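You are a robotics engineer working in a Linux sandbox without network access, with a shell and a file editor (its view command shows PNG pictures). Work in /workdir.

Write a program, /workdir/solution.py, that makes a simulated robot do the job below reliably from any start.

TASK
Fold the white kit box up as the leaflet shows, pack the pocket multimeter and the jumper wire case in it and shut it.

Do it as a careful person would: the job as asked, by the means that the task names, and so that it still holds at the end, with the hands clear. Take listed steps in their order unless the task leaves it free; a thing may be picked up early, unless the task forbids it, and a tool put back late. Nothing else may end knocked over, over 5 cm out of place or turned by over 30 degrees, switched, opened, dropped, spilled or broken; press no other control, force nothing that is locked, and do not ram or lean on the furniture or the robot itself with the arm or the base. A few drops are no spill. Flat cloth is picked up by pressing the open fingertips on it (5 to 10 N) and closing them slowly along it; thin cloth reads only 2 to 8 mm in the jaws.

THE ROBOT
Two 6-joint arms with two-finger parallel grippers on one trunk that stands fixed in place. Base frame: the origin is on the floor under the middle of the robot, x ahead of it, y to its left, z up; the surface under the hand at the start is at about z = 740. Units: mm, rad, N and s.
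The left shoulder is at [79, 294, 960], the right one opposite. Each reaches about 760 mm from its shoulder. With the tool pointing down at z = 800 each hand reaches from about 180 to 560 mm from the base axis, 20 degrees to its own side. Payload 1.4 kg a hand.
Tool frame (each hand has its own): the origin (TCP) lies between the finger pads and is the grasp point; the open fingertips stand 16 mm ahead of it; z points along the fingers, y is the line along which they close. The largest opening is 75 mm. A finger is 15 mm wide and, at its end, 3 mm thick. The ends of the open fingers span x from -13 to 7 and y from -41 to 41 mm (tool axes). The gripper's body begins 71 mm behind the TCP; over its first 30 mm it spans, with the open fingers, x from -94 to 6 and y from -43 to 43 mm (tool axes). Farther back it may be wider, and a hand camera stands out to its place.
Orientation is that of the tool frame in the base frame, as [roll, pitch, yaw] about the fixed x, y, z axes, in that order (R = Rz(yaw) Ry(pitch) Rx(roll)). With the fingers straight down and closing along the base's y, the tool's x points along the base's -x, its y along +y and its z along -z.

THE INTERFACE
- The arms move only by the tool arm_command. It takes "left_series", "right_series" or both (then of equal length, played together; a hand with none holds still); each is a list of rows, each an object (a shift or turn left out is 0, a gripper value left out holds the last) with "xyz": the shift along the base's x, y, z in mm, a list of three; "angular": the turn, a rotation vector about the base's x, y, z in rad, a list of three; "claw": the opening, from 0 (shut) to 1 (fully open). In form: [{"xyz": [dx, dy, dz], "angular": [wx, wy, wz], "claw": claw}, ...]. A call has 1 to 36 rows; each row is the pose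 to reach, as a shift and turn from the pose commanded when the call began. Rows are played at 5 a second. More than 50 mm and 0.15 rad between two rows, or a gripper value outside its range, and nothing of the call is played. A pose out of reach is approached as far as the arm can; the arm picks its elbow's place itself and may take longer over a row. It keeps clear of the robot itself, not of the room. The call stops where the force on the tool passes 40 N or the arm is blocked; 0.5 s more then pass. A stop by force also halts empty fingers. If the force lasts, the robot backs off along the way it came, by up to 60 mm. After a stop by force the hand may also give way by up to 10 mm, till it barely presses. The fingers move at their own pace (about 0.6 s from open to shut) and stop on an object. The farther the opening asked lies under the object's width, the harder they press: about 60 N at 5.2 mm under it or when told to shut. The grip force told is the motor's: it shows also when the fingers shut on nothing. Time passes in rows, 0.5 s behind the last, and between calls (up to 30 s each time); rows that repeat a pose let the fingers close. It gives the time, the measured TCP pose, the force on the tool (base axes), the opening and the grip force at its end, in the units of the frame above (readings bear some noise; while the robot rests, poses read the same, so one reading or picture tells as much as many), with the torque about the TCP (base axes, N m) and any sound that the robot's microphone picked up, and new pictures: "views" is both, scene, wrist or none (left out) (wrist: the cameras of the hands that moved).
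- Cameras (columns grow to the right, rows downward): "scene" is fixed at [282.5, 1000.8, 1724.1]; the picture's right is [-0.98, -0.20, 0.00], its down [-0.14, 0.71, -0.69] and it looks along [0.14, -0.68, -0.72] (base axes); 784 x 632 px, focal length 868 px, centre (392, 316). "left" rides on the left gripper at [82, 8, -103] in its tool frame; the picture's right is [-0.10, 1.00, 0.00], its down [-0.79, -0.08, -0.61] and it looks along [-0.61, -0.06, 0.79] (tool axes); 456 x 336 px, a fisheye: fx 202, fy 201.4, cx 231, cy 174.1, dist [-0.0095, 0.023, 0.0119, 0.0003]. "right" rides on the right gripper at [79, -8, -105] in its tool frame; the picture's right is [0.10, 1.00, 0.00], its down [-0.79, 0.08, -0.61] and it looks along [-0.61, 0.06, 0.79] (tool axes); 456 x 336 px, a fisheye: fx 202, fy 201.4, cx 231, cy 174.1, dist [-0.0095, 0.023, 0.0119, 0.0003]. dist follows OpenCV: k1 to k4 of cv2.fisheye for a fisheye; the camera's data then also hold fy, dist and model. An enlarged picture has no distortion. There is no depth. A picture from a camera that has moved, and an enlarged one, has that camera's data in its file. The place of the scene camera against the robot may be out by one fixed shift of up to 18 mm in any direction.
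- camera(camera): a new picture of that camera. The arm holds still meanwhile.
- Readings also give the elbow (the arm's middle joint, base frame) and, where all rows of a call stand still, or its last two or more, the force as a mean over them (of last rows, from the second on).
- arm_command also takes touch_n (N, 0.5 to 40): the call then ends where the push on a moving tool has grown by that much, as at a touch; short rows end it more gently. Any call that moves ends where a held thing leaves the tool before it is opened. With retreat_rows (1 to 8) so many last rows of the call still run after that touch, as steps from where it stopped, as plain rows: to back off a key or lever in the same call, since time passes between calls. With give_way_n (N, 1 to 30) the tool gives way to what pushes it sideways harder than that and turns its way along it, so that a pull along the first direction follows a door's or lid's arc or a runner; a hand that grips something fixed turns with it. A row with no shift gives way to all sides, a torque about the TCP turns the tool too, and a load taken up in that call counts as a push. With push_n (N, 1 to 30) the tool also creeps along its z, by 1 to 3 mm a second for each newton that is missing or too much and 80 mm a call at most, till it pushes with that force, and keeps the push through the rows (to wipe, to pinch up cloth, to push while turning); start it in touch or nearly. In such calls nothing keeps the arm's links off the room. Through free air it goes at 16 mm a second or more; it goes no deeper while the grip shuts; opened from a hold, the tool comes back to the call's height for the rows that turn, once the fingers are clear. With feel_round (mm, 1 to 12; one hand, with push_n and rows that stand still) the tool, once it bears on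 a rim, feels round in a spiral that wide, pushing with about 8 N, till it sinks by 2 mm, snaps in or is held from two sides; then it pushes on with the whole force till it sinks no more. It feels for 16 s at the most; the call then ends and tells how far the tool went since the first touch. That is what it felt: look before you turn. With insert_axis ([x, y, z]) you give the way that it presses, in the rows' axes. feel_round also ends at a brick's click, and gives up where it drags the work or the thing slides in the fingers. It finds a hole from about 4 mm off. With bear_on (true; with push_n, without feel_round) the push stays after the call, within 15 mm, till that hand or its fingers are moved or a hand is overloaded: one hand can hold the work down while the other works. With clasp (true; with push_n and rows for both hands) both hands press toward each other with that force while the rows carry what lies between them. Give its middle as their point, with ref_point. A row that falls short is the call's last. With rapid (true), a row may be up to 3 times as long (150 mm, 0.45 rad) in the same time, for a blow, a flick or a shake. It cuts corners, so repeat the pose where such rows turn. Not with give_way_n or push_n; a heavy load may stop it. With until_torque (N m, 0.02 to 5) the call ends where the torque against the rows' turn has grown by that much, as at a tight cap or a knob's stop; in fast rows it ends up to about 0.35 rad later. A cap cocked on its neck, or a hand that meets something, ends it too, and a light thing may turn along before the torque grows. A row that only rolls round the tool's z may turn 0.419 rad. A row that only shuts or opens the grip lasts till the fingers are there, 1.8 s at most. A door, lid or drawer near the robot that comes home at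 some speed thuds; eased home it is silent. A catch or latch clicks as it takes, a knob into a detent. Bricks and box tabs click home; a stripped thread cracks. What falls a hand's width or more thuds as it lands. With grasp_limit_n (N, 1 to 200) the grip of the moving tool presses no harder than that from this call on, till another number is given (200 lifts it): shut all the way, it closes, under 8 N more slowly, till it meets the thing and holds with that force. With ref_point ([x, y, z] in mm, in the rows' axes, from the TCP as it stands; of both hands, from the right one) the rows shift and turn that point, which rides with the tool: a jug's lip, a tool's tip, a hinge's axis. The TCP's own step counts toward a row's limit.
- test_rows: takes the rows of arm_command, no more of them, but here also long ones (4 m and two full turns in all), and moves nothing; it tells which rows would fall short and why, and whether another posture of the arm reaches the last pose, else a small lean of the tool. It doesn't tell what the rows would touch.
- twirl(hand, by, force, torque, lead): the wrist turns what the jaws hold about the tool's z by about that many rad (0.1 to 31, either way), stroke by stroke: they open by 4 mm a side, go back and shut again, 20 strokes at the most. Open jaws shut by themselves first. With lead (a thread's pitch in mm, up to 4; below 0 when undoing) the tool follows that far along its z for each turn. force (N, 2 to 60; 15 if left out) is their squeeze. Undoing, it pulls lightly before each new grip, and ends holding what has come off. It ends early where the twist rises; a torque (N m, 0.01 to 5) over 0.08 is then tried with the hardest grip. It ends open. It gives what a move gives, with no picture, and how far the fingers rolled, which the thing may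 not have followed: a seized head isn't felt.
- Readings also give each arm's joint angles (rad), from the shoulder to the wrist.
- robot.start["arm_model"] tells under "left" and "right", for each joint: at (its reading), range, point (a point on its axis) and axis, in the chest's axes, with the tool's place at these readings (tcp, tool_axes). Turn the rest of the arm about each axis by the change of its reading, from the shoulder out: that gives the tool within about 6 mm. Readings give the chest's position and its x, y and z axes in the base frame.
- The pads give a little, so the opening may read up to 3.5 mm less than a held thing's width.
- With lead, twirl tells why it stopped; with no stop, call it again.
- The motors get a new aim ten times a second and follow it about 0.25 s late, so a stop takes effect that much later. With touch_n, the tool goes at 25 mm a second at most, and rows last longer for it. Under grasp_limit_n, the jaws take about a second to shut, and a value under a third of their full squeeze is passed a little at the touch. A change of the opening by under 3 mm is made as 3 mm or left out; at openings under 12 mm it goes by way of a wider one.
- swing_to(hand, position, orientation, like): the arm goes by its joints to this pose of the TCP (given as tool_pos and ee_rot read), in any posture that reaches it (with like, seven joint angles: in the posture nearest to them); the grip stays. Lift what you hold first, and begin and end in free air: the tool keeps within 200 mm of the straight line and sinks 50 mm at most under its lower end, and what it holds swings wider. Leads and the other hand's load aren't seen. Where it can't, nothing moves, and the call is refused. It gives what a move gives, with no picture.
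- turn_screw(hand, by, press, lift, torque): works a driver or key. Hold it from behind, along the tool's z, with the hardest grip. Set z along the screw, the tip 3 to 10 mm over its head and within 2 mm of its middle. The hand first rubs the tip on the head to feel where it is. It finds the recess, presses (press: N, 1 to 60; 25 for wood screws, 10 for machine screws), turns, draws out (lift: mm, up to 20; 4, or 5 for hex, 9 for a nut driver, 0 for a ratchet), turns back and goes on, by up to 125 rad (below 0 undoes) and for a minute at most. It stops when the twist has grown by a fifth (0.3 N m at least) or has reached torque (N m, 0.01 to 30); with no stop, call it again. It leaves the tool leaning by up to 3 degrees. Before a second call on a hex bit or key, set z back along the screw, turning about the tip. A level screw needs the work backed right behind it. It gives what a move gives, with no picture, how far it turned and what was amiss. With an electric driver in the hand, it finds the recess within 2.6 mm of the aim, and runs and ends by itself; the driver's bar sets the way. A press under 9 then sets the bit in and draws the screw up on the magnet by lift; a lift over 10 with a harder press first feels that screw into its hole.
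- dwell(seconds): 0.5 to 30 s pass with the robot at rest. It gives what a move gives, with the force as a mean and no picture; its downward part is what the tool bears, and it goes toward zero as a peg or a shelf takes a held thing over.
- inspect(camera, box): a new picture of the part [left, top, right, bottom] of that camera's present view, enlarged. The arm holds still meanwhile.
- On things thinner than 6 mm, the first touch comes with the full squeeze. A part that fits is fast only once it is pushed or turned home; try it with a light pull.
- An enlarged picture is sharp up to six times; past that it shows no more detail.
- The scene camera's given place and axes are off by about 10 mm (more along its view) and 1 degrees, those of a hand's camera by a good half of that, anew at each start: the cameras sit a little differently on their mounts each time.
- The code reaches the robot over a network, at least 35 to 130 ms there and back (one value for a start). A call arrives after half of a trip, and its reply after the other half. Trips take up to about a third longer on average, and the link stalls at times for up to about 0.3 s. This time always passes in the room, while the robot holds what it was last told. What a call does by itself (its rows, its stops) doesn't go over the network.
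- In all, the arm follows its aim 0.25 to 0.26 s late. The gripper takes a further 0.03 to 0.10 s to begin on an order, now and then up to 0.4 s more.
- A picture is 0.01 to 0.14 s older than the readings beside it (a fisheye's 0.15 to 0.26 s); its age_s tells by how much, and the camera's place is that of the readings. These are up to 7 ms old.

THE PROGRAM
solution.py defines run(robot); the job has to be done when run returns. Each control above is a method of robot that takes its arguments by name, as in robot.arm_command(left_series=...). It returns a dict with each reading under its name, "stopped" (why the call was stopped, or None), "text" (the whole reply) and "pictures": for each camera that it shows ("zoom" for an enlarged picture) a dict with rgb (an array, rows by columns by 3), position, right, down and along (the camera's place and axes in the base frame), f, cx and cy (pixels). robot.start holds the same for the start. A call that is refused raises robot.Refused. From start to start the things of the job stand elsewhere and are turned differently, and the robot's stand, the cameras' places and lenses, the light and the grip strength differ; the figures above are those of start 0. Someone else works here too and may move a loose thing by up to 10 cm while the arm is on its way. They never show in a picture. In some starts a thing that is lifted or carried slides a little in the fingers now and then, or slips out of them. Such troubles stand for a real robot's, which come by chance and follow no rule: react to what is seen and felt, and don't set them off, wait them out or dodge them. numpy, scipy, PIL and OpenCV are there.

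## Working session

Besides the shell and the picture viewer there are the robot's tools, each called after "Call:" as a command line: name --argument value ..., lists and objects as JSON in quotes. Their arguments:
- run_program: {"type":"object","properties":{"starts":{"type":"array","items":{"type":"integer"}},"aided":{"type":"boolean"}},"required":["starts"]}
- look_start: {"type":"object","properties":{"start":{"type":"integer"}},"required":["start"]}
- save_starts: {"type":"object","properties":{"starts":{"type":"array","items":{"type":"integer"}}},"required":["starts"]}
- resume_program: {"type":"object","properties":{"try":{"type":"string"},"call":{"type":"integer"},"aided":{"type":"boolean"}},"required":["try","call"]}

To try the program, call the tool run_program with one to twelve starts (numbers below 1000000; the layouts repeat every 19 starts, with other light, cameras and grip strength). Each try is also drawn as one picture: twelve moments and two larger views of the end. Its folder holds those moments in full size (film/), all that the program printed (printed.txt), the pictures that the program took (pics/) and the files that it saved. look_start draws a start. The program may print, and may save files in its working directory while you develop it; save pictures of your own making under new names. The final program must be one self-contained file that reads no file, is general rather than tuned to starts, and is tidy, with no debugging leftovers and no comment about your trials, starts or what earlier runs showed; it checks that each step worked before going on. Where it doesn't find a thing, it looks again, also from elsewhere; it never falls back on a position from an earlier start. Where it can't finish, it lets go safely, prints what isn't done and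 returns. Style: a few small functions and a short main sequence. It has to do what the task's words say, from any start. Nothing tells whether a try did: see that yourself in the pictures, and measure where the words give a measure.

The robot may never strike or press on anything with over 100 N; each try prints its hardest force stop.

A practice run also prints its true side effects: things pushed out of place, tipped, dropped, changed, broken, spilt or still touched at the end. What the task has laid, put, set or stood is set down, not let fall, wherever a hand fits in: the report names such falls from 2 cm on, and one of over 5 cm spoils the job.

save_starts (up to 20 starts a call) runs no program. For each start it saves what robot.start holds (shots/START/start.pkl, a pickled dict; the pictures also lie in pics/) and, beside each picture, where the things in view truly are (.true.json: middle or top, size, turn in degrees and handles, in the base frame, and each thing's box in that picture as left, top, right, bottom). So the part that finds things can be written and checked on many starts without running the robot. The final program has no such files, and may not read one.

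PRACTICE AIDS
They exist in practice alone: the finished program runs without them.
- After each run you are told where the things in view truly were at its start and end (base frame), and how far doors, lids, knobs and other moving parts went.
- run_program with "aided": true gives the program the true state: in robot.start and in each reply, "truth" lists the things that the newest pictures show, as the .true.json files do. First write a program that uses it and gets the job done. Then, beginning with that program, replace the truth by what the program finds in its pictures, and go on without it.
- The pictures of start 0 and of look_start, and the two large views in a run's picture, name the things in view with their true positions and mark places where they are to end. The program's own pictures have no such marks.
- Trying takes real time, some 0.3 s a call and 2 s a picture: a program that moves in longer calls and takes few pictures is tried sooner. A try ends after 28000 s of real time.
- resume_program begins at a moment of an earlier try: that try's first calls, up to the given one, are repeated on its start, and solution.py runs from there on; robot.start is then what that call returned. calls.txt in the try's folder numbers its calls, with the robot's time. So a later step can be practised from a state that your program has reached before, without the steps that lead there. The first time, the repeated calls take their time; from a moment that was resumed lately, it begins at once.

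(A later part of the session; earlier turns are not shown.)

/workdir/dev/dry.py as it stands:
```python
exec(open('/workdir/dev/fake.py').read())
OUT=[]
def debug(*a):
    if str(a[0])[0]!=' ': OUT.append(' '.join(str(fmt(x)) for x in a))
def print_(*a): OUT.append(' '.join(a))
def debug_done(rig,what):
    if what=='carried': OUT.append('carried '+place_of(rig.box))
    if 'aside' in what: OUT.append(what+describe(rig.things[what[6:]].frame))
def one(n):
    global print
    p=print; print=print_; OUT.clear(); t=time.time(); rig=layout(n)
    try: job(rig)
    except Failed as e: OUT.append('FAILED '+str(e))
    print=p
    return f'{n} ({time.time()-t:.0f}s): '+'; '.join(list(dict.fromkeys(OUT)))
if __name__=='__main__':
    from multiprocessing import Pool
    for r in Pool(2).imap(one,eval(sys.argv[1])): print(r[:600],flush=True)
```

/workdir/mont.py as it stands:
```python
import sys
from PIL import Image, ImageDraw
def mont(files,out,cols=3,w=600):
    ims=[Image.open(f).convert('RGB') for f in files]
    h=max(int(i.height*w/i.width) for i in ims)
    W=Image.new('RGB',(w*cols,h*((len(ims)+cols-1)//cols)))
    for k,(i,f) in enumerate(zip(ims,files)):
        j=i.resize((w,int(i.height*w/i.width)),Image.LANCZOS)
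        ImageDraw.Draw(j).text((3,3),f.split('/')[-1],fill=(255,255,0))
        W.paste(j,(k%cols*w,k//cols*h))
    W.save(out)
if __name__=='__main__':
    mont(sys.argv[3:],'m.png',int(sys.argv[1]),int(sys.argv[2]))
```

```bash
cd /workdir && cat src/c_vision.py
```

```text
# ---------------------------------------------------------------- seeing

class Picture:
    """What a hand's fisheye camera shows. Its frame is where the camera is taken to be."""

    def __init__(self, rig, hand):
        rig.wait(0.5)
        data = rig.robot.camera(camera=hand)['pictures'][hand]
        self.hand, self.readings = hand, {h: (arm.reading, arm.width) for h, arm in rig.arms.items()}
        self.rgb = cv2.GaussianBlur(data['rgb'].astype('f4'), (0, 0), 0.6)
        _, self.table_level, blue = np.median(np.vstack([self.rgb[greenness(*self.rgb.T).T > 0.9], (62, 90, 83)]), 0)
        self.rgb[..., 2] *= 0.92 * self.table_level / blue
        self.focal, self.centre = np.array([data['f'], data['fy']]), np.array([data['cx'], data['cy']]) - 0.5
        self.distortion = np.r_[data['dist'][::-1], 1]
        axes = Rotation.from_matrix(np.array([data['right'], data['down'], data['along']]).T).as_matrix()
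        self.frame = pose(axes, data['position'])
        self.mount = inverse(rig.arms[hand].reading) @ self.frame
        self.errors = None  # of its arm in this posture, once they are known

    def place(self, rig, errors=None):
        """Work out where the camera was, and what of the arms stood in its view."""
        balls, errors = [], self.errors if errors is None else errors
        for hand, (reading, width) in self.readings.items():
            T = true_pose(hand, reading, errors if hand == self.hand and errors is not None else rig.belief.errors(hand))
            balls.append(arm_balls(hand, joints_for(hand, T), width))
            if hand == self.hand:
                self.frame = T @ rig.arms[hand].mount
                balls[-1] = balls[-1][:GRIPPER_BALLS - 4]
        self.eye, self.balls = self.frame[:3, 3], np.vstack(balls) + (0, 0, 0, 3)
        return self

    def pixels(self, points, frame=None):
        local = apply(inverse(self.frame if frame is None else frame), points)
        radius = np.hypot(local[..., :1], local[..., 1:2]) + 1e-9
        angle = np.minimum(np.arctan2(radius, local[..., 2:]), 1.5)
        return self.centre + self.focal * local[..., :2] / radius * angle * np.polyval(self.distortion, angle ** 2)

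    def within(self, pixels):
        return (np.abs(pixels - (228, 168)) < (226, 166)).all(-1) & (np.linalg.norm(pixels - self.centre, axis=-1) < 222)

    def shows(self, points):
        far, centres = np.linalg.norm(points - self.eye, axis=-1, keepdims=True), self.balls[:, :3] - self.eye
        depth = (points - self.eye) / far @ centres.T
        hidden = ((centres ** 2).sum(1) - depth ** 2 < self.balls[:, 3] ** 2) & (depth > 0) & (depth < far)
        return self.within(self.pixels(points)) & ~hidden.any(-1)

    def colours(self, pixels):
        """Red, green and blue at these pixels."""
        return np.moveaxis(cv2.remap(self.rgb, pixels.astype('f4'), None, cv2.INTER_LINEAR), -1, 0) * self.within(pixels)

    def whiteness(self, red, green, blue):
        return (1 - greenness(red, green, blue)) * (red > 0.6 * self.table_level)


def greenness(red, green, blue):
    """1 on the table, 0 on anything grey, white or blue."""
    return np.clip(((green - red) / (green + red + 1) - 0.03) / 0.08, 0, 1) * (blue < 1.15 * green)


FINGER_MARKS = np.array([(4.5, -39.4, 13.9), (6.5, -61.0, -63.0), (4.5, 39.4, 13.9), (2.8, 62.5, -69.6)])  # left hand


def mounting(pictures):
    """How a camera sits on its hand, from where the open fingers' tips and outer corners show.

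    The fingers are what stays dark in all the pictures."""
    first = pictures[0]
    light = np.max([p.rgb[..., 1] + 3 * np.maximum(p.rgb[..., 1] - p.rgb[..., 0], 0) for p in pictures], 0)
    light = cv2.resize(light, None, fx=4, fy=4)
    finger, around = np.percentile(light[560:1200, 320:1520], (15, 75))
    parts = cv2.connectedComponents(np.uint8(light < 0.6 * finger + 0.4 * around))[1]
    dark = (np.argwhere(parts[:1160] == parts[-1, 920])[:, ::-1] - 1.5) / 4
    marks = FINGER_MARKS if first.hand == 'left' else FINGER_MARKS[[2, 3, 0, 1]] * (1, -1, 1)
    seen = []
    for side, way in ((-1, (0, -1)), (-1, (-1, 0)), (1, (0, -1)), (1, (1, 0))):
        half = dark[side * (dark[:, 0] - first.centre[0]) > 0]
        seen.append(half[half @ way > (half @ way).max() - 1.5].mean(0))

    def mount(x):
        return first.mount @ pose(rotation(0.008 * x[:3]), 7 * x[3:])

    fit = least_squares(lambda x: np.r_[(first.pixels(marks, mount(x)) - seen).ravel() / 0.4, x], np.zeros(6))
    debug(' mount', first.hand, fit.cost, fit.x)
    return mount(fit.x) if fit.cost < 25 else None


def drawn_blank():
    """The flat blank at two cells a mm: each cell holds the number of its panel, from 1, or 0."""
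    sheet = np.zeros((1100, 700), np.uint8)
    for number, panel in enumerate(PANELS.values(), 1):
        cv2.fillPoly(sheet, [np.int32((panel.outline + SHEET_CORNER) * 32)], number, shift=4)
    return sheet


def blank_edges(spacing=5):
    """Points along the panels' outlines, on both faces: the panel's number, the point, the way along and the way out."""
    edges = []
    for number, panel in enumerate(PANELS.values()):
        sense = np.sign(cv2.contourArea(np.float32(panel.outline), True))
        for a, b in zip(np.array(panel.outline), np.roll(panel.outline, -1, 0)):
            length, along = np.linalg.norm(b - a), np.r_[unit(b - a), 0]
            for distance in np.arange((length / 2 - 2) % spacing + 2, length - 2, spacing):
                edges += [(number, np.r_[a, z] + distance * along, along, sense * cross(along, Z)) for z in (0, CARD)]
    return map(np.array, zip(*edges))


SHEET_CORNER = np.array([175, 210])
SHEET = drawn_blank()
EDGE_PANELS, EDGE_POINTS, EDGE_WAYS, EDGE_NORMALS = blank_edges()


def covered(box, eye, points):
    """Whether the box lies on the lines of sight from the eye through these points."""
    hit = np.zeros(points.shape[:-1], bool)
    for number, frame in enumerate(box.frames.values(), 1):
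        start, ways = apply(inverse(frame), eye), (points - eye) @ frame[:3, :3]
        for height in (0, CARD / 2, CARD):
            far = (height - start[2]) / (ways[..., 2] + 1e-9)
            cells = 2 * (start[:2] + far[..., None] * ways[..., :2] + SHEET_CORNER) + 0.5
            cells = np.clip(cells, 0, (699, 1099)).astype(int)
            hit |= (SHEET[cells[..., 1], cells[..., 0]] == number) & (far > 0)
    return hit


def edge_points(box, edges=slice(None), beside=0):
    frames = np.array(list(box.frames.values()))[EDGE_PANELS[edges]]
    return np.einsum('nij,nj->ni', frames[:, :3, :3], (EDGE_POINTS + beside)[edges]) + frames[:, :3, 3]


def bare(rig, eye, points, but=None):
    """Whether the lines of sight through these points go on to the table, past the things on it."""
    if rig.table is None:
        return np.ones(points.shape[:-1], bool)
    ground = eye + (points - eye) * (eye[2] - TABLE) / np.maximum(eye[2] - points[..., 2:], 1)
    hidden = [block.grown(6).covers(eye, ground) for name, block in rig.things.items() if name != but]
    return (on_top(rig.table, ground) > 14) & ~np.any(hidden, 0)


def outline(rig, box, picture):
    """The edge points where the box stands out against the table, with their pixels and the outward normals there."""
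    points, eye = edge_points(box), picture.eye
    faces = (EDGE_POINTS - CARD / 2) * Z
    ways, *sides = (edge_points(box, beside=v) - points for v in (EDGE_WAYS, EDGE_NORMALS, faces))
    outward = np.cross(points - eye, ways)
    square = np.linalg.norm(outward, axis=1) > 0.3 * np.linalg.norm(points - eye, axis=1)
    signs = [np.sign((side * outward).sum(1)) for side in sides]
    outward *= (signs[0] / np.linalg.norm(outward, axis=1))[:, None]
    edges = np.flatnonzero(square & (signs[0] == signs[1]))
    around = points[edges] + np.array([0.7, 2.5, 4])[:, None, None] * outward[edges]
    edges = edges[~covered(box, eye, around).any(0) & picture.shows(around[1]) & bare(rig, eye, around[1])]
    pixels = picture.pixels(points[edges])
    normals = (picture.pixels((points + ways)[edges]) - pixels) @ [[0, -1], [1, 0]]
    normals *= np.sign(((picture.pixels((points + outward)[edges]) - pixels) * normals).sum(1, keepdims=True))
    return edges, pixels, normals / np.linalg.norm(normals, axis=1, keepdims=True)


def card_edges(picture, pixels, normals, reach):
    """How far out along each normal the card gives way to the table, in pixels, and whether it does within reach.

    The card's cut edge is dark, so the change is looked for in hue rather than in brightness."""
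    places = np.arange(-reach.max() - 9, reach.max() + 4, 0.5)
    red, green, blue = picture.colours(pixels[:, None] + places[:, None] * normals[:, None])
    white, table = np.float32(picture.whiteness(red, green, blue)), np.float32(greenness(red, green, blue))
    hue = green - red * np.median(np.r_[green[white > 0.9] / red[white > 0.9], 1])
    white, table = cv2.blur(white, (16, 1)), cv2.blur(table, (4, 1))
    likely = (np.roll(white, 8, 1) > 0.3) & (np.roll(table, 3, 1) < 0.5) & (np.roll(table, -4, 1) > 0.7)
    likely &= np.abs(places) <= reach[:, None]
    rise = np.roll(hue, -2, 1) - np.roll(hue, 2, 1)
    rows, best = np.arange(len(rise)), np.argmax(rise * likely / (1 + (places / reach[:, None]) ** 2), 1)
    before, peak, after = (np.roll(rise, -k, 1)[rows, best] for k in (-1, 0, 1))
    fine = np.clip((before - after) / np.minimum(before - 2 * peak + after, -1e-6) / 4, -0.5, 0.5)
    return places[best] + fine, likely[rows, best] & (peak > 4)


def fit_outline(rig, picture, least=0.5):
    """Correct the belief by the box's outline in a picture. Returns whether at least this share of it was found."""
    belief, hand = rig.belief, picture.hand
    prior = np.r_[belief.mean, np.zeros(6)]
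    spread = block_diag(belief.spread, np.diag(JOINT_SLACK ** 2))
    nudges = np.diag(np.sqrt(np.diag(spread)) / 1000)

    def scene(x):
        errors = x[ARM_PART[hand]] + np.r_[x[-6:], np.zeros(5)]
        return believed_box(x), true_pose(hand, picture.readings[hand][0], errors) @ rig.arms[hand].mount, errors

    x = prior
    for doubt in (3, 3, 2, 1, 0.5, 0.2, 0, 0):
        box, _, errors = scene(x)
        edges, pixels, normals = outline(rig, box, picture.place(rig, errors))
        if len(edges) < 20:
            return False
        slopes = np.array([((picture.pixels(edge_points(box, edges), frame) - pixels) * normals).sum(1) / nudge.sum()
                           for nudge in nudges for box, frame, _ in [scene(x + nudge)]]).T
        reach = np.clip(doubt * np.sqrt((slopes @ spread * slopes).sum(1)), 2.5, 36)
        offsets, found = card_edges(picture, pixels, normals, reach)
        change = np.zeros(len(x))
        for scale in (2, 1, 0.5, 0.25, 0.2):
            weighted = slopes.T * found / (1 + ((offsets - slopes @ change) / (scale * reach)) ** 2)
            certainty = np.linalg.inv(spread) + weighted @ slopes
            change = np.linalg.solve(certainty, weighted @ offsets + np.linalg.solve(spread, prior - x))
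        x = x + change
    fitting = found & (np.abs(offsets - slopes @ change) < 1)
    surprise = np.sqrt((x - prior) @ np.linalg.solve(spread, x - prior))
    debug_fit(picture, pixels, fitting, surprise, offsets - slopes @ change)
    if fitting.mean() < least or surprise > 8:
        return False
    belief.update(x[:-6], np.linalg.inv(certainty)[:-6, :-6])
    picture.errors = scene(x)[2]
    return True


CELL = 3
TABLE_CELLS = np.dstack([*np.mgrid[60:800:CELL, -560:720:CELL], np.full((247, 427), TABLE)])


def table_view(picture):
    """The colours at the table's cells; black where the picture does not show them."""
    shown = cv2.resize(np.uint8(picture.shows(TABLE_CELLS[::4, ::4])), TABLE_CELLS.shape[1::-1]) > 0
    return picture.colours(picture.pixels(TABLE_CELLS)) * shown


def search(pictures, evidence, covers, guess, yaws, size, rim=4):
    """Where on the table a thing's outline matches the evidence best, as x, y and yaw, and how well, up to 1.

    The evidence is 1 for the thing and -1 for the table; covers(frame, eye, points) tells what the thing hides."""
    reach = np.arange(-(size // CELL), size // CELL + 1) * CELL
    points = np.dstack([*np.meshgrid(reach + guess[0], reach + guess[1], indexing='ij'), np.full(2 * reach.shape, TABLE)])
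    ring, best = np.ones((2 * rim + 1,) * 2, np.uint8), (-1, None)
    evidence = [cv2.medianBlur(signs, 5) for signs in evidence]
    for yaw in yaws:
        masks = [np.float32(covers(on_table(*guess[:2], yaw), picture.eye, points)) for picture in pictures]
        match = 1
        for border in (cv2.erode, cv2.dilate):
            patterns = [mask - border(mask, ring) for mask in masks]
            score, seen = (sum(cv2.filter2D(kind(a), -1, kind(b), borderType=cv2.BORDER_CONSTANT)
                               for a, b in zip(evidence, patterns)) for kind in (np.positive, np.abs))
            match = match * np.maximum(score / (seen + np.abs(patterns).sum((1, 2)).max() / 2), 0)
        cell = np.unravel_index(match.argmax(), match.shape)
        best = max(best, (match[cell] ** 0.5, (*TABLE_CELLS[cell][:2], yaw)))
    return best[1], best[0]


def table_outline(pictures):
    """The corners of as much of the table top as has been seen."""
    green = np.uint8(sum(greenness(*table_view(picture)) > 0.9 for picture in pictures) > 0)
    parts, sizes = cv2.connectedComponentsWithStats(cv2.morphologyEx(green, cv2.MORPH_OPEN, np.ones((4, 4))))[1:3]
    return cv2.convexHull(np.float32(TABLE_CELLS[(parts > 0) & (sizes[parts, cv2.CC_STAT_AREA] > 400), :2]))[:, 0]


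def on_top(corners, points):
    """How far the points lie within the table's edges."""
    sides = np.roll(corners, -1, 0) - corners
    inward = sides[:, ::-1] * (-1, 1) / np.linalg.norm(sides, axis=1, keepdims=True)
    return (points[..., :2] @ inward.T - (corners * inward).sum(1)).min(-1)


def white_things(rig, picture, but=None):
    """1 at the table's cells that something white hides, -1 at those that show."""
    colours = table_view(picture.place(rig))
    return np.float32(picture.whiteness(*colours) - greenness(*colours)) * bare(rig, picture.eye, TABLE_CELLS, but)


def find_box(rig, picture, turns):
    """Search a picture for the box, as far as it is believed to be folded, and fit its outline."""
    evidence, angles, before = [white_things(rig, picture)], rig.box.angles, (rig.belief.mean, rig.belief.spread)
    place = rig.belief.mean[PLACE_PART]
    for yaws, rim in ((turns, 7), (np.arange(-3, 4, 2), 4)):
        place, match = search([picture], evidence, lambda frame, eye, points: covered(Box(frame, angles), eye, points),
                              place, place[2] + yaws, 340, rim)
    debug(' box', np.array(place), str(round(match, 2)))
    rig.belief.reset(PLACE_PART, place, (12, 12, 4))
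    if match > 0.15 and fit_outline(rig, picture):
        return True
    rig.belief.update(*before)
    return False


def gauge(rig, picture, name):
    """The angle at which a panel hides just what it does of the table. Where several do, the expected one."""
    evidence, expected = white_things(rig, picture), rig.box.angles[name]
    near = (evidence != 0) & (np.linalg.norm(TABLE_CELLS - rig.box.crease(name)[:3, 3], axis=-1) < 260)
    near &= on_top(rig.table, TABLE_CELLS) > 20
    return max([expected, *range(-18, 121, 6)], key=lambda angle: evidence[near] @ covered(
        rig.box.folded({name: angle}), picture.eye, TABLE_CELLS[near]) - 20 * (angle != expected) - abs(angle - expected) / 5)


def leaflet_at(frame, thickness=150):
    return Block('leaflet', frame @ turn(Y, 27), (0, -210, 0), (thickness, 210, 297))


def find_leaflet(rig, pictures):
    evidence = [white_things(rig, p) * ~covered(rig.box, p.eye, TABLE_CELLS) for p in pictures]
    place = 620, 150, 0
    for turns in (range(-40, 41, 5), range(-6, 7, 2), range(-2, 3)):
        place, match = search(pictures, evidence, lambda frame, eye, points: leaflet_at(frame, 3).covers(eye, points),
                              place, place[2] + np.array(turns), 300)
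    debug(' leaflet', np.array(place), round(match, 2))
    if match > 0.3:
        rig.things['leaflet'] = leaflet_at(on_table(*place))
    return match > 0.3


ITEM_SIZES = {'jumper wire case': (50, 115, 18), 'pocket multimeter': (54, 108, 16)}
SLOTS = {'pocket multimeter': (42, 4, CARD), 'jumper wire case': (-42, 4, CARD)}  # their places in the box


def item_at(name, frame):
    width, length, height = ITEM_SIZES[name]
    return Block(name, frame, (-width / 2, -length / 2, 0), (width / 2, length / 2, height))


def find_item(rig, name, pictures):
    """Search the table for an item by its outline. The case has a thin blue rim, which blurs into the table's green."""
    evidence, is_case = [], name == 'jumper wire case'
    for picture in pictures:
        red, green, blue = table_view(picture.place(rig))
        bluish = cv2.blur(np.float32((blue > 1.15 * green) & (blue > 1.35 * red)), (35 if is_case else 21,) * 2) > 0.01
        shown = (green > 0) & bare(rig, picture.eye, TABLE_CELLS, name) & ~covered(rig.box, picture.eye, TABLE_CELLS)
        evidence.append(np.float32(1 - 2 * greenness(red, green, blue)) * shown * (bluish == is_case))

    def covers(frame, eye, points):
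        return item_at(name, frame).grown(-2 * is_case).covers(eye, points)

    last = rig.things[name].frame if name in rig.things else on_table(450, -200, 0)
    place = *last[:2, 3], heading(last)
    for turns in (range(-90, 90, 10), range(-8, 9, 2), range(-2, 3)):
        place, match = search(pictures, evidence, covers, place, place[2] + np.array(turns), 110, rim=3)
    debug(' item', name, np.array(place), str(round(match, 2)))
    if match > 0.44:
        rig.things[name] = item_at(name, on_table(*place))
    return match > 0.44


FACE_CELL = 1.5


def plan_view(picture, frame, size):
    """The pattern that a picture shows in a frame's plane, so far to each side of its origin."""
    x, y = (np.arange(-(half // FACE_CELL), half // FACE_CELL + 1) * FACE_CELL for half in size)
    points = apply(frame, np.dstack(np.meshgrid(x, y, 0, indexing='ij')))
    shades = np.log(np.dstack(picture.colours(picture.pixels(points))) + 20).astype('f4')
    shades += 3 * (shades - shades.mean(-1, keepdims=True))
    return shades - cv2.GaussianBlur(shades, (0, 0), 5)


def face_of(item, picture):
    return plan_view(picture, item.frame @ shift(0, 0, item.high[2]), np.subtract(item.high[:2], 2))


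def recognise(item, face, picture, places):
    """The item where its top looks most like the face, or None. Places are frames, each with how far off it may be."""
    best, found = 0.62, None
    for frame, reach in places:
        view = plan_view(picture, frame @ shift(0, 0, item.high[2]), np.add(item.high[:2], reach) - 2)
        scores = cv2.matchTemplate(view, face, cv2.TM_CCOEFF_NORMED)
        if scores.max() > best:
            offset = (np.unravel_index(scores.argmax(), scores.shape) - np.array(scores.shape) // 2) * FACE_CELL
            best, found = scores.max(), item._replace(frame=frame @ shift(*offset, 0))
    debug(' recognise', item.name, round(100 * best), found and (describe(found.frame), found.frame[2, 3], np.degrees(np.arccos(found.frame[2, 2]))))
    return found


def resting_places(box, name):
    """Where an item that was carried to the box may be: flat in it or before it, or leaning on its front wall."""
    flat = [(shift(0, y, z) @ turn(Z, yaw), 90) for y, z in ((0, CARD), (-170, 0)) for yaw in range(0, 360, 4)]
    leaning = [(shift(SLOTS[name][0], edge, 51) @ turn(X, -side * slope)
                @ shift(0, side * ((51 - floor) / ray(slope)[1] - ITEM_SIZES[name][1] / 2), 0) @ turn(Z, yaw + turned), (36, 9))
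               for side, edge, floor in ((1, -74.5, CARD), (-1, -83.5, 0)) for slope in range(26, 72, 3)
               for yaw in range(-18, 19, 3) for turned in (0, 180)]
    return [(box.frame @ frame, reach) for frame, reach in flat + leaning]


def spot(rig, name, picture):
    """Find an item in a picture: at the box by its face, or on the table by its outline."""
    found = name in rig.faces and recognise(rig.things[name], rig.faces[name], picture.place(rig), resting_places(rig.box, name))
    if found:
        rig.things[name] = found
    return bool(found) or find_item(rig, name, [picture])


def gone(rig, name, picture):
    """Whether a picture shows the table where an item should be."""
    item = rig.things[name]
    points = apply(item.frame, np.mgrid[-0.7:0.7:5j, -0.85:0.85:9j, 1:2].reshape(3, -1).T * item.high)
    return (greenness(*picture.colours(picture.pixels(points)[None])) * picture.shows(points)).mean() > 0.3


SURVEY_VIEWS = (  # the hand, its place and its pointing
    ('left', (330, 330, 960), (0, 0, 0)), ('left', (370, 100, 970), (180, 20, 180)), ('left', (330, -20, 950), (0, 0, 0)),
    ('left', (330, 120, 900), (0, 0, -90)), ('left', (330, 200, 880), (0, 0, 70)),
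    ('right', (330, 50, 880), (0, 0, -30)), ('right', (330, 0, 900), (0, 0, 90)), ('right', (330, -50, 950), (0, 0, 0)),
    ('right', (420, -220, 980), (180, 25, 180)), ('right', (330, -300, 960), (0, 0, 0)))


def survey(rig):
    """Learn how the cameras and the arms stand, and where the blank, the table, the leaflet and the items are."""
    for offset in ((0, 0, 0), (-30, 45, 20), (-30, -45, 20)):
        pictures, rig.table = [], None
        rig.belief.reset(PLACE_PART, (380, 100, 0), 100)
        for hand, place, way in SURVEY_VIEWS:
            rig.park(other(hand))
            rig.travel(hand, Step(pose(pointing(*way), np.add(place, offset)), WIDEST))
            pictures.append(Picture(rig, hand))
        for hand, arm in rig.arms.items():
            arm.mount = mounting([picture for picture in pictures if picture.hand == hand])
        if any(arm.mount is None for arm in rig.arms.values()):
            continue
        if not any(find_box(rig, picture, np.arange(-48, 49, 6)) for picture in pictures):
            continue
        for picture in pictures:
            fit_outline(rig, picture)
        rig.table = table_outline([picture.place(rig) for picture in pictures[:3] + pictures[-3:]])
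        if find_leaflet(rig, pictures[:3]):
            break
    else:
        raise Failed('the box or the leaflet is not to be seen')
    for name in [name for name in ITEM_SIZES if not find_item(rig, name, pictures[-3:])]:
        seek(rig, name)


def vantage(rig, hand, target, distance):
    """Bring a hand's camera to where it sees the target past the fingers, and take a picture."""
    options = []
    for azimuth, tilt, share in itertools.product((90, 125, 160, 55), (0, 15, 30), (1, 0.8)):
        axes = pointing(heading(rig.box.frame) + SIDE[hand] * azimuth, tilt, 180)
        sight = np.array([80, 0, -104]) + distance * share * np.array([-0.21, 0, 0.98])
        options.append((abs(azimuth - 90) / 10 + tilt / 5 + 20 * (1 - share), Step(pose(axes, target - axes @ sight), WIDEST)))
    room = rig.alone if rig.idle(other(hand)) else rig.clearance
    rig.travel(hand, best_of('look', options, lambda step: room(hand, [step], working=False)))
    return Picture(rig, hand)


def overview(rig, names=()):
    """Look at the box from above, find it anew and read the angles of the named creases. Returns the picture."""
    middle = 0.7 * np.mean([np.mean(PANELS[name].outline, 0)[1] for name in names] or [60])
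    for hand in (rig.worker, other(rig.worker)):
        try:
            picture = vantage(rig, hand, apply(rig.box.frame, (0, middle, 0)), 330)
        except NoRoom:
            continue
        rig.belief.loosen()
        if fit_outline(rig, picture, 0.75) or find_box(rig, picture, np.arange(-30, 31, 6)):
            rig.belief.expect({name: gauge(rig, picture, name) for name in names}, 5)
            if fit_outline(rig, picture):
                return picture
        rig.park(hand)
    raise Failed('the box is not to be seen')


def look(rig, hand):
    """Correct the belief, and this hand's aim, by a picture from where the hand stands."""
    picture = Picture(rig, hand)
    rig.belief.loosen()
    if not fit_outline(rig, picture, 0.35):
        raise Failed('the box is not where it was')
    rig.arms[hand].errors = picture.errors
    debug_look(rig, picture)
    for name in ITEM_SIZES:
        if gone(rig, name, picture):
            rig.astray.add(name)
            raise Failed(f'the {name} is not where it was')


def seek(rig, name):
    """Look for an item where it was last, and then in the box and over the rest of the table."""
    known = [rig.things[name].frame[:3, 3], rig.box.frame[:3, 3]] if name in rig.things else []
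    for target in known + [(x, y, TABLE) for x, y in ((420, -250), (540, -200), (300, -300), (400, -100), (480, -350))]:
        with contextlib.suppress(NoRoom):
            if spot(rig, name, vantage(rig, 'right', target, 300)):
                return rig.astray.discard(name)
    raise Failed(f'the {name} is not to be seen')
```

```bash
cd /workdir && cat dev/aid.py dev/build.py dev/dry2.py dev/ed.py; grep -n "DONE\|done" runs/096_start58/log.txt | head -40
```

```text
# development harness: builds the namespace from src/*.py and compares with the truth where it is given
import glob,pickle,os,json,time,sys
for f in sorted(glob.glob('/workdir/src/*.py')): exec(compile(open(f).read(),f,'exec'))
np.set_printoptions(suppress=True,precision=1,linewidth=200)
RIG=[None]; QUIET=[' ']; PEEK=[True]; FITS=[]
def fmt(a):
    if isinstance(a,(float,np.floating)): return round(float(a),1)
    if isinstance(a,tuple): return tuple(fmt(x) for x in a)
    if isinstance(a,dict): return {k:fmt(v) for k,v in a.items()}
    return a
def debug(*a):
    line=' '.join(str(fmt(x)) for x in a)
    if line[0] not in QUIET and not BATCH[0]: print(line,flush=True)
    if LOGFILE[0]: open(LOGFILE[0],'a').write(line+'\n')
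LOGFILE=[None]; BATCH=[False]
_print=print
def print(*a,**k):
    if LOGFILE[0] and not k: open(LOGFILE[0],'a').write('PRINT '+' '.join(map(str,a))+'\n')
    _print(*a,**k)
def describe(o):
    if isinstance(o,np.ndarray) and o.shape==(4,4): return f'@{o[0,3]:.0f},{o[1,3]:.0f},{heading(o):.0f}'
    if isinstance(o,Step): return f"z{np.round(o.pose[:3,2],2).tolist()} x{np.round(o.pose[:3,0],2).tolist()}".replace(' ','')
    if isinstance(o,list): return '.'
    if isinstance(o,tuple): return ' '.join(str(describe(x)) for x in o)
    return fmt(o)
TRUTH={}; HIDE=[]
def true_box(reply):
    new={t['name'].replace('white kit box','').strip() or 'base':t for t in reply.get('truth') or []}
    TRUTH.update(new)
    if 'base' not in TRUTH: return None
    ang={k:t['now'] for k,t in TRUTH.items() if 'now' in t}
    b=TRUTH['base']; x0=np.r_[b['centre'][:2],b['yaw']]
    flat=Box(pose(),ang)
    loc=[];tgt=[]
    for k,t in new.items():
        if 'pivot' in t:
            a=flat.crease(k); loc.append((a[:3,3],a[:3,2])); tgt.append(t['pivot'])
    def res(x):
        B=on_table(*x); out=[x[:2]-x0[:2],[(x[2]-x0[2])*.7]]
        for (p,a),t in zip(loc,tgt): out.append(np.cross(apply(B,p)-t,B[:3,:3]@a))
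        return np.concatenate(out)
    return Box(on_table(*least_squares(res,x0).x),ang)
SHORT=lambda k:''.join(w[0] for w in k.split())+('' if k!='lid flap' else 'p')
LONG={SHORT(k):k for k in PANELS}
def place_of(box): return f"{box.frame[0,3]:.0f},{box.frame[1,3]:.0f},{heading(box.frame):.1f}"
def show(box): return place_of(box)+' '+' '.join(f'{SHORT(k)}={v:.0f}' for k,v in box.angles.items() if abs(v)>1)
def off(rig,box):
    "truth where it differs from the belief"
    if box is None: return ''
    d=inverse(rig.box.frame)@box.frame
    return f"| d{d[0,3]:.0f},{d[1,3]:.0f},{heading(d):.1f} "+(f"z{TRUTH['base']['centre'][2]} " if TRUTH['base']['centre'][2]>742 else '')+' '.join(f'{SHORT(k)}={v:.0f}' for k,v in box.angles.items() if abs(v-rig.box.angles[k])>2.5)
def debug_reply(rig,reply):
    rig.reply=reply
    for l in reply['text'].split('\n'):
        if not re.match('left|right|chest|time|stop|head',l): debug('TEXT',l[:150])
RES=[]
def debug_fit(picture,pixels,fitting,surprise,res):
    RES.append((fitting.mean(),np.median(np.abs(res)),surprise))
    FITS.append(f'{fitting.sum()}/{len(fitting)}s{surprise:.0f}')
    if LOGFILE[0] and hasattr(picture,'number'):
        im=cv2.resize(picture.rgb,None,fx=2,fy=2).astype('u1')[...,::-1].copy()
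        for p,f in zip(pixels,fitting): cv2.circle(im,tuple(np.int32((2*p+.5)*8)),10,(255,0,0) if f else (0,0,255),-1,cv2.LINE_AA,3)
        cv2.imwrite(f'fit{picture.number:03d}.jpg',im)
def fits():
    s=' '.join(FITS); FITS.clear(); return s
def debug_look(rig,picture): debug(' look',picture.number,fits(),show(rig.box),off(rig,rig.seen))
_init=Picture.__init__
def _picture(self,rig,hand):
    robot=rig.robot
    class Spy:
        def camera(s,**k):
            r=robot.camera(**k); rig.seen=true_box(r); return r
        def dwell(s,**k): return robot.dwell(**k)
    rig.robot=Spy()
    try: _init(self,rig,hand)
    finally: rig.robot=robot
    rig.shots=self.number=getattr(rig,'shots',0)+1
    if LOGFILE[0]: pickle.dump(({**vars(self),'rgb':self.rgb.astype('f2')},dump(rig),rig.seen and (rig.seen.frame,rig.seen.angles)),open(f'shot{self.number:03d}.pkl','wb'))
Picture.__init__=_picture
def peek(rig,tag,hand):
    box=true_box(rig.robot.camera(camera=hand)) if PEEK[0] and TRUTH and tag[0]!=' ' else None
    a=rig.arms[hand]; B=inverse(rig.box.frame); e=B[:3,:3]@(a.pose[:3,3]-a.step.pose[:3,3]); de=np.degrees(B[:3,:3]@rotvec(a.pose[:3,:3]@a.step.pose[:3,:3].T))
    s=f"{hand[0]} {apply(B@a.pose,(5,a.width/2,16))}{apply(B@a.pose,(5,-a.width/2,16))} e{e}{de} w{a.width} F{np.round(rig.reply[hand+'_contact_force']).astype(int)} t{np.round(np.degrees(a.trim)).astype(int) if a.trim.any() else ''}"
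    debug(f" [{rig.reply['time_s']}]",tag,' '.join(s.split()),off(rig,box))
def key(r): return '/workdir/dev/states/'+'_'.join(f'{v:.1f}' for v in [r['time_s'],*r['left_tool_pos'],*r['right_tool_pos'],*r['left_ee_rot'][:0]])+'.pkl'
def nums(f): return np.array(os.path.basename(f)[:-4].split('_'),float)
def dump(rig):
    D={k:v for k,v in vars(rig).items() if k not in('robot','arms','belief','things','seen','reply')}
    return D,{h:{**vars(a),'step':tuple(a.step)} for h,a in rig.arms.items()},(rig.belief.mean,rig.belief.spread),{k:tuple(b) for k,b in rig.things.items()},TRUTH
def restore(rig,S):
    vars(rig).update(S[0]); rig.belief.update(*S[2]); rig.things={k:Block(*b) for k,b in S[3].items()}; TRUTH.update(S[4])
    for h,a in S[1].items(): vars(rig.arms[h]).update(a); rig.arms[h].step=Step(*a['step'])
def debug_done(rig,what):
    "a checkpoint"
    debug(f"[{rig.reply['time_s']}] #{getattr(rig,'shots',0)}",what,fits(),'>',*[f'{SHORT(k)}={v:.0f}' for k,v in rig.box.angles.items() if abs(v-LAST.get(k,0))>2.5],place_of(rig.box),off(rig,getattr(rig,'seen',None)))
    LAST.update(rig.box.angles)
    if LOGFILE[0]: pickle.dump(dump(rig),open(key(rig.reply),'wb'))
    if LOGFILE[0] and STOP and STOP[0] in what:
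        STOP[1]-=1
        if STOP[1]<=0: raise Enough
class Enough(Exception): pass
STOP=[]
_Rig,_run=Rig,run
def job(rig):
    global Rig,STAGES
    Rig=lambda robot: rig; keep=STAGES
    def first(rig):
        if rig.table is None: survey(rig); debug_done(rig,'survey')
    STAGES=(('finding the things',first),)+STAGES[1:]
    try: _run(rig.robot)
    finally: Rig,STAGES=_Rig,keep
def go(robot,stop=None,count=1,f=None,batch=False):
    BATCH[0]=batch
    if stop: STOP[:]=[stop,count]
    try: (f or job)(begin(robot))
    except Enough: pass
    except Failed as e: print('FAILED',e)
LAST={}
def begin(robot):
    rig=Rig(robot); RIG[0]=rig; rig.reply=robot.start; LOGFILE[0]='log.txt'
    if robot.start['time_s']>0:
        near=[f for f in sorted(glob.glob('/workdir/dev/states/*.pkl'),key=os.path.getmtime) if (np.abs(nums(f)-nums(key(robot.start)))<[1.5]+[.6]*6).all()]
        restore(rig,pickle.load(open(near[-1],'rb'))); LAST.update(rig.box.angles)
    return rig
def debug_travel(rig,hand,way,room):
    if room<4: rig.clearance(hand,way,working=False); debug('travel',hand,room,rig.tightest)
def debug_plan(what,choice,room_of):
    if choice is not None:
        r=room_of(choice); debug('plan' if r<3 else ' plan',what,describe(choice),r,RIG[0].tightest)

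def debug_stop(rig,hand,reply,part):
    arm=rig.arms[hand]; row=re.search(r'row (\d+)',reply['stopped'] or reply['text']); k=min(int(row[1]),len(part))-1 if row else 0
    q=joints_for(hand,part[k][0]); m=joints_for(hand,arm.reading)
    debug('STOP',reply['time_s'],(reply['stopped'] or '')[11:75],[l[-32:] for l in reply['text'].split('\n') if 'reach' in l],f'{k+1}/{len(part)}','q',np.round(np.degrees(q)).astype(int),'dq',np.round(np.degrees(q-m)).astype(int),'gap',round(np.linalg.norm(part[k][0][:3,3]-arm.reading[:3,3])),'F',np.round(reply[hand+'_contact_force']).astype(int))

def test(rig):
    "from a state before the case is packed: let it go at chosen places, as a trial of finding and taking it again"
    global bear
    keep=bear; spots=list(DROPS)
    def dropping(rig,name,steps,pace):
        if pace==25 and spots:
            y=spots.pop(0); ys=np.array([apply(inverse(rig.box.frame),s.pose[:3,3])[1] for s in steps])
            k=int(np.argmax(ys>y)); a,b=steps[max(k-1,0)],steps[k]
            keep(rig,name,steps[:k]+[a.toward(b,np.clip((y-ys[k-1])/(ys[k]-ys[k-1]+1e-6),0,1)) if k else b],pace)
            rig.grip('right',70); peek(rig,'dropped','right'); debug('item',TRUTH[name]['centre'],TRUTH[name].get('yaw'))
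            rig.things[name]=item_at(name,on_table(*rig.arms['right'].pose[:2,3],0)); raise Failed('test drop')
        keep(rig,name,steps,pace)
    bear=dropping
    try: job(rig)
    finally: bear=keep
DROPS=[-105,-55]

"""python dev/build.py [dev 'go(robot,batch=True)'] -> solution.py"""
import glob,re,sys
src=''.join(open(f).read() for f in sorted(glob.glob('/workdir/src/*.py')))
if len(sys.argv)>1 and sys.argv[1]=='dev':
    aid=open('/workdir/dev/aid.py').read()
    aid=re.sub(r"for f in sorted\(glob.glob\('/workdir/src.*\n",'',aid)
    out=src+'\n\n'+aid+f"\ndef run(robot): {sys.argv[2] if len(sys.argv)>2 else 'go(robot,batch=True)'}\n"
else:
    out=re.sub(r'(?m)^ *(debug\w*|peek)\(.*\n','',src)
    out=out.replace("        self.tightest = min(room, key=room.get)\n        return room[self.tightest]","        return min(room.values())")
    assert not re.search('debug|peek|tightest|describe',out)
open('/workdir/solution.py','w').write(out); print(len(out.split('\n')),'lines')
# dry run from the state after the survey of an earlier try
exec(open('/workdir/dev/dry.py').read().split("if __name__")[0])
def layout(name):
    _,S,_=pickle.load(open(f'/workdir/runs/{name}/shot011.pkl','rb'))
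    rig=fake_rig(*S[2][0][PLACE_PART]); rig.table=S[0]['table']; rig.things={k:Block(*b) for k,b in S[3].items()}
    return rig
if __name__=='__main__':
    from multiprocessing import Pool
    for r in Pool(2).imap(one,sys.argv[1:]): print(r[:700],flush=True)
def sub(f,a,b,n=1):
    f={'A':'src/a_geometry.py','B':'src/b_motion.py','V':'src/c_vision.py','D':'src/d_folding.py','P':'src/e_packing.py','J':'src/f_job.py'}.get(f,f)
    s=open(f).read(); assert s.count(a)==n,(f,a,s.count(a)); open(f,'w').write(s.replace(a,b))
def cut(f,a,b,new):
    f={'A':'src/a_geometry.py','B':'src/b_motion.py','V':'src/c_vision.py','D':'src/d_folding.py','P':'src/e_packing.py','J':'src/f_job.py'}.get(f,f)
    s=open(f).read(); i=s.index(a); j=s.index(b,i) if b else len(s); open(f,'w').write(s[:i]+new+s[j:])
A,B,V,D,P,J='ABVDPJ'
```

```bash
cd /workdir; cat dev/dry.py; grep "^\[" runs/096_start58/log.txt | cut -c1-150; tail -3 runs/096_start58/calls.txt; python mont.py 2 700 runs/002_start0/pics/004_zoom.png runs/002_start0/pics/006_zoom.png runs/003_start15/pics/00[5-8]_zoom.png
```

```text
exec(open('/workdir/dev/fake.py').read())
OUT=[]
def debug(*a):
    if str(a[0])[0]!=' ': OUT.append(' '.join(str(fmt(x)) for x in a))
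def print_(*a): OUT.append(' '.join(a))
def debug_done(rig,what):
    if what=='carried': OUT.append('carried '+place_of(rig.box))
    if 'aside' in what: OUT.append(what+describe(rig.things[what[6:]].frame))
def one(n):
    global print
    p=print; print=print_; OUT.clear(); t=time.time(); rig=layout(n)
    try: job(rig)
    except Failed as e: OUT.append('FAILED '+str(e))
    print=p
    return f'{n} ({time.time()-t:.0f}s): '+'; '.join(list(dict.fromkeys(OUT)))
if __name__=='__main__':
    from multiprocessing import Pool
    for r in Pool(2).imap(one,eval(sys.argv[1])): print(r[:600],flush=True)
[52.2] #10 survey 163/171s1 163/171s0 128/131s2 154/156s2 114/175s1 133/150s1 135/144s1 134/199s1 152/157s2 55/55s1 128/140s2 > 264,36,-2.4 | d2,2,0.2
[200.2] #13 bend right side 73/80s2 73/81s1 > rs=87 rfe=-12 rbe=-11 255,35,-1.6 | d2,2,0.2 
[245.4] #17 aside jumper wire case  > 255,35,-1.6 | d2,2,0.2 
[272.6] #19 carried 166/174s1 166/173s1 > 373,54,2.1 | d-3,3,0.2 
[410.9] #22 bend left side 152/187s2 153/186s0 > ls=91 lfe=-22 lbe=-19 374,56,2.2 | d-0,2,0.2 lbe=-22
[447.9] #24 fold_ear right front ear 191/214s2 189/213s1 > rfe=89 374,57,2.6 | d-1,1,-0.1 lbe=-22
[490.9] #26 fold_ear left front ear 200/215s2 200/214s1 > lfe=89 374,56,2.5 | d-1,2,0.0 
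[614.9] #29 raise_front front wall 254/278s4 254/277s1 > fw=32 wt=36 iw=3 373,59,2.7 | d-0,-0,-0.0 fw=41 wt=-1 iw=26
[661.4] #31 raise_front front wall 271/289s3 268/289s1 > rfe=90 fw=37 wt=31 373,60,2.9 | d-0,-1,-0.3 fw=43 wt=-1 iw=26
[727.3] #35 lock_front front wall 148/160s1 146/160s1 > fw=90 wt=80 iw=99 375,58,3.0 | d-2,-0,-0.4 
[775.7] #37 fold_ear left back ear 166/166s1 166/166s1 > lbe=88 375,55,2.4 | d-3,4,0.1 
[835.7] #39 fold_ear right back ear 179/183s1 180/183s1 > rbe=87 376,55,2.5 | d-3,3,-0.0 
[952.9] #42 bend right lid wing 193/195s1 193/195s0 > rlw=102 374,57,2.8 | d-1,2,-0.0 
[987.6] #44 carried 164/164s1 164/164s0 > 384,56,-1.3 | d-1,4,0.1 
[1127.6] #47 bend left lid wing 128/130s1 128/130s0 > llw=103 384,58,-1.7 | d-1,2,0.2 
[1245.2] #50 bend_flap lid flap 151/152s1 152/153s0 > lfp=76 384,58,-1.7 | d-1,2,0.3 fw=90 lfp=127
[1296.4] #52 raise_lid back wall 182/184s1 182/184s1 > bw=22 384,57,-1.8 | d-1,2,0.2 rbe=88
[1345.5] #57 pack pocket multimeter 168/178s1 169/178s1 > 384,58,-1.7 | d-1,2,0.0 
[1382.0] #62 pack jumper wire case 169/183s1 168/182s0 > 384,59,-1.6 | d-1,1,-0.2 
[1444.2] #65 shut_lid lid 156/157s3 157/158s1 > bw=88 l=93 383,48,-1.9 | d-0,-0,0.1 lbe=89 lfp=87
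719 1444.2 s dwell
720 1444.3 s camera
721 1451.4 s arm_command
```

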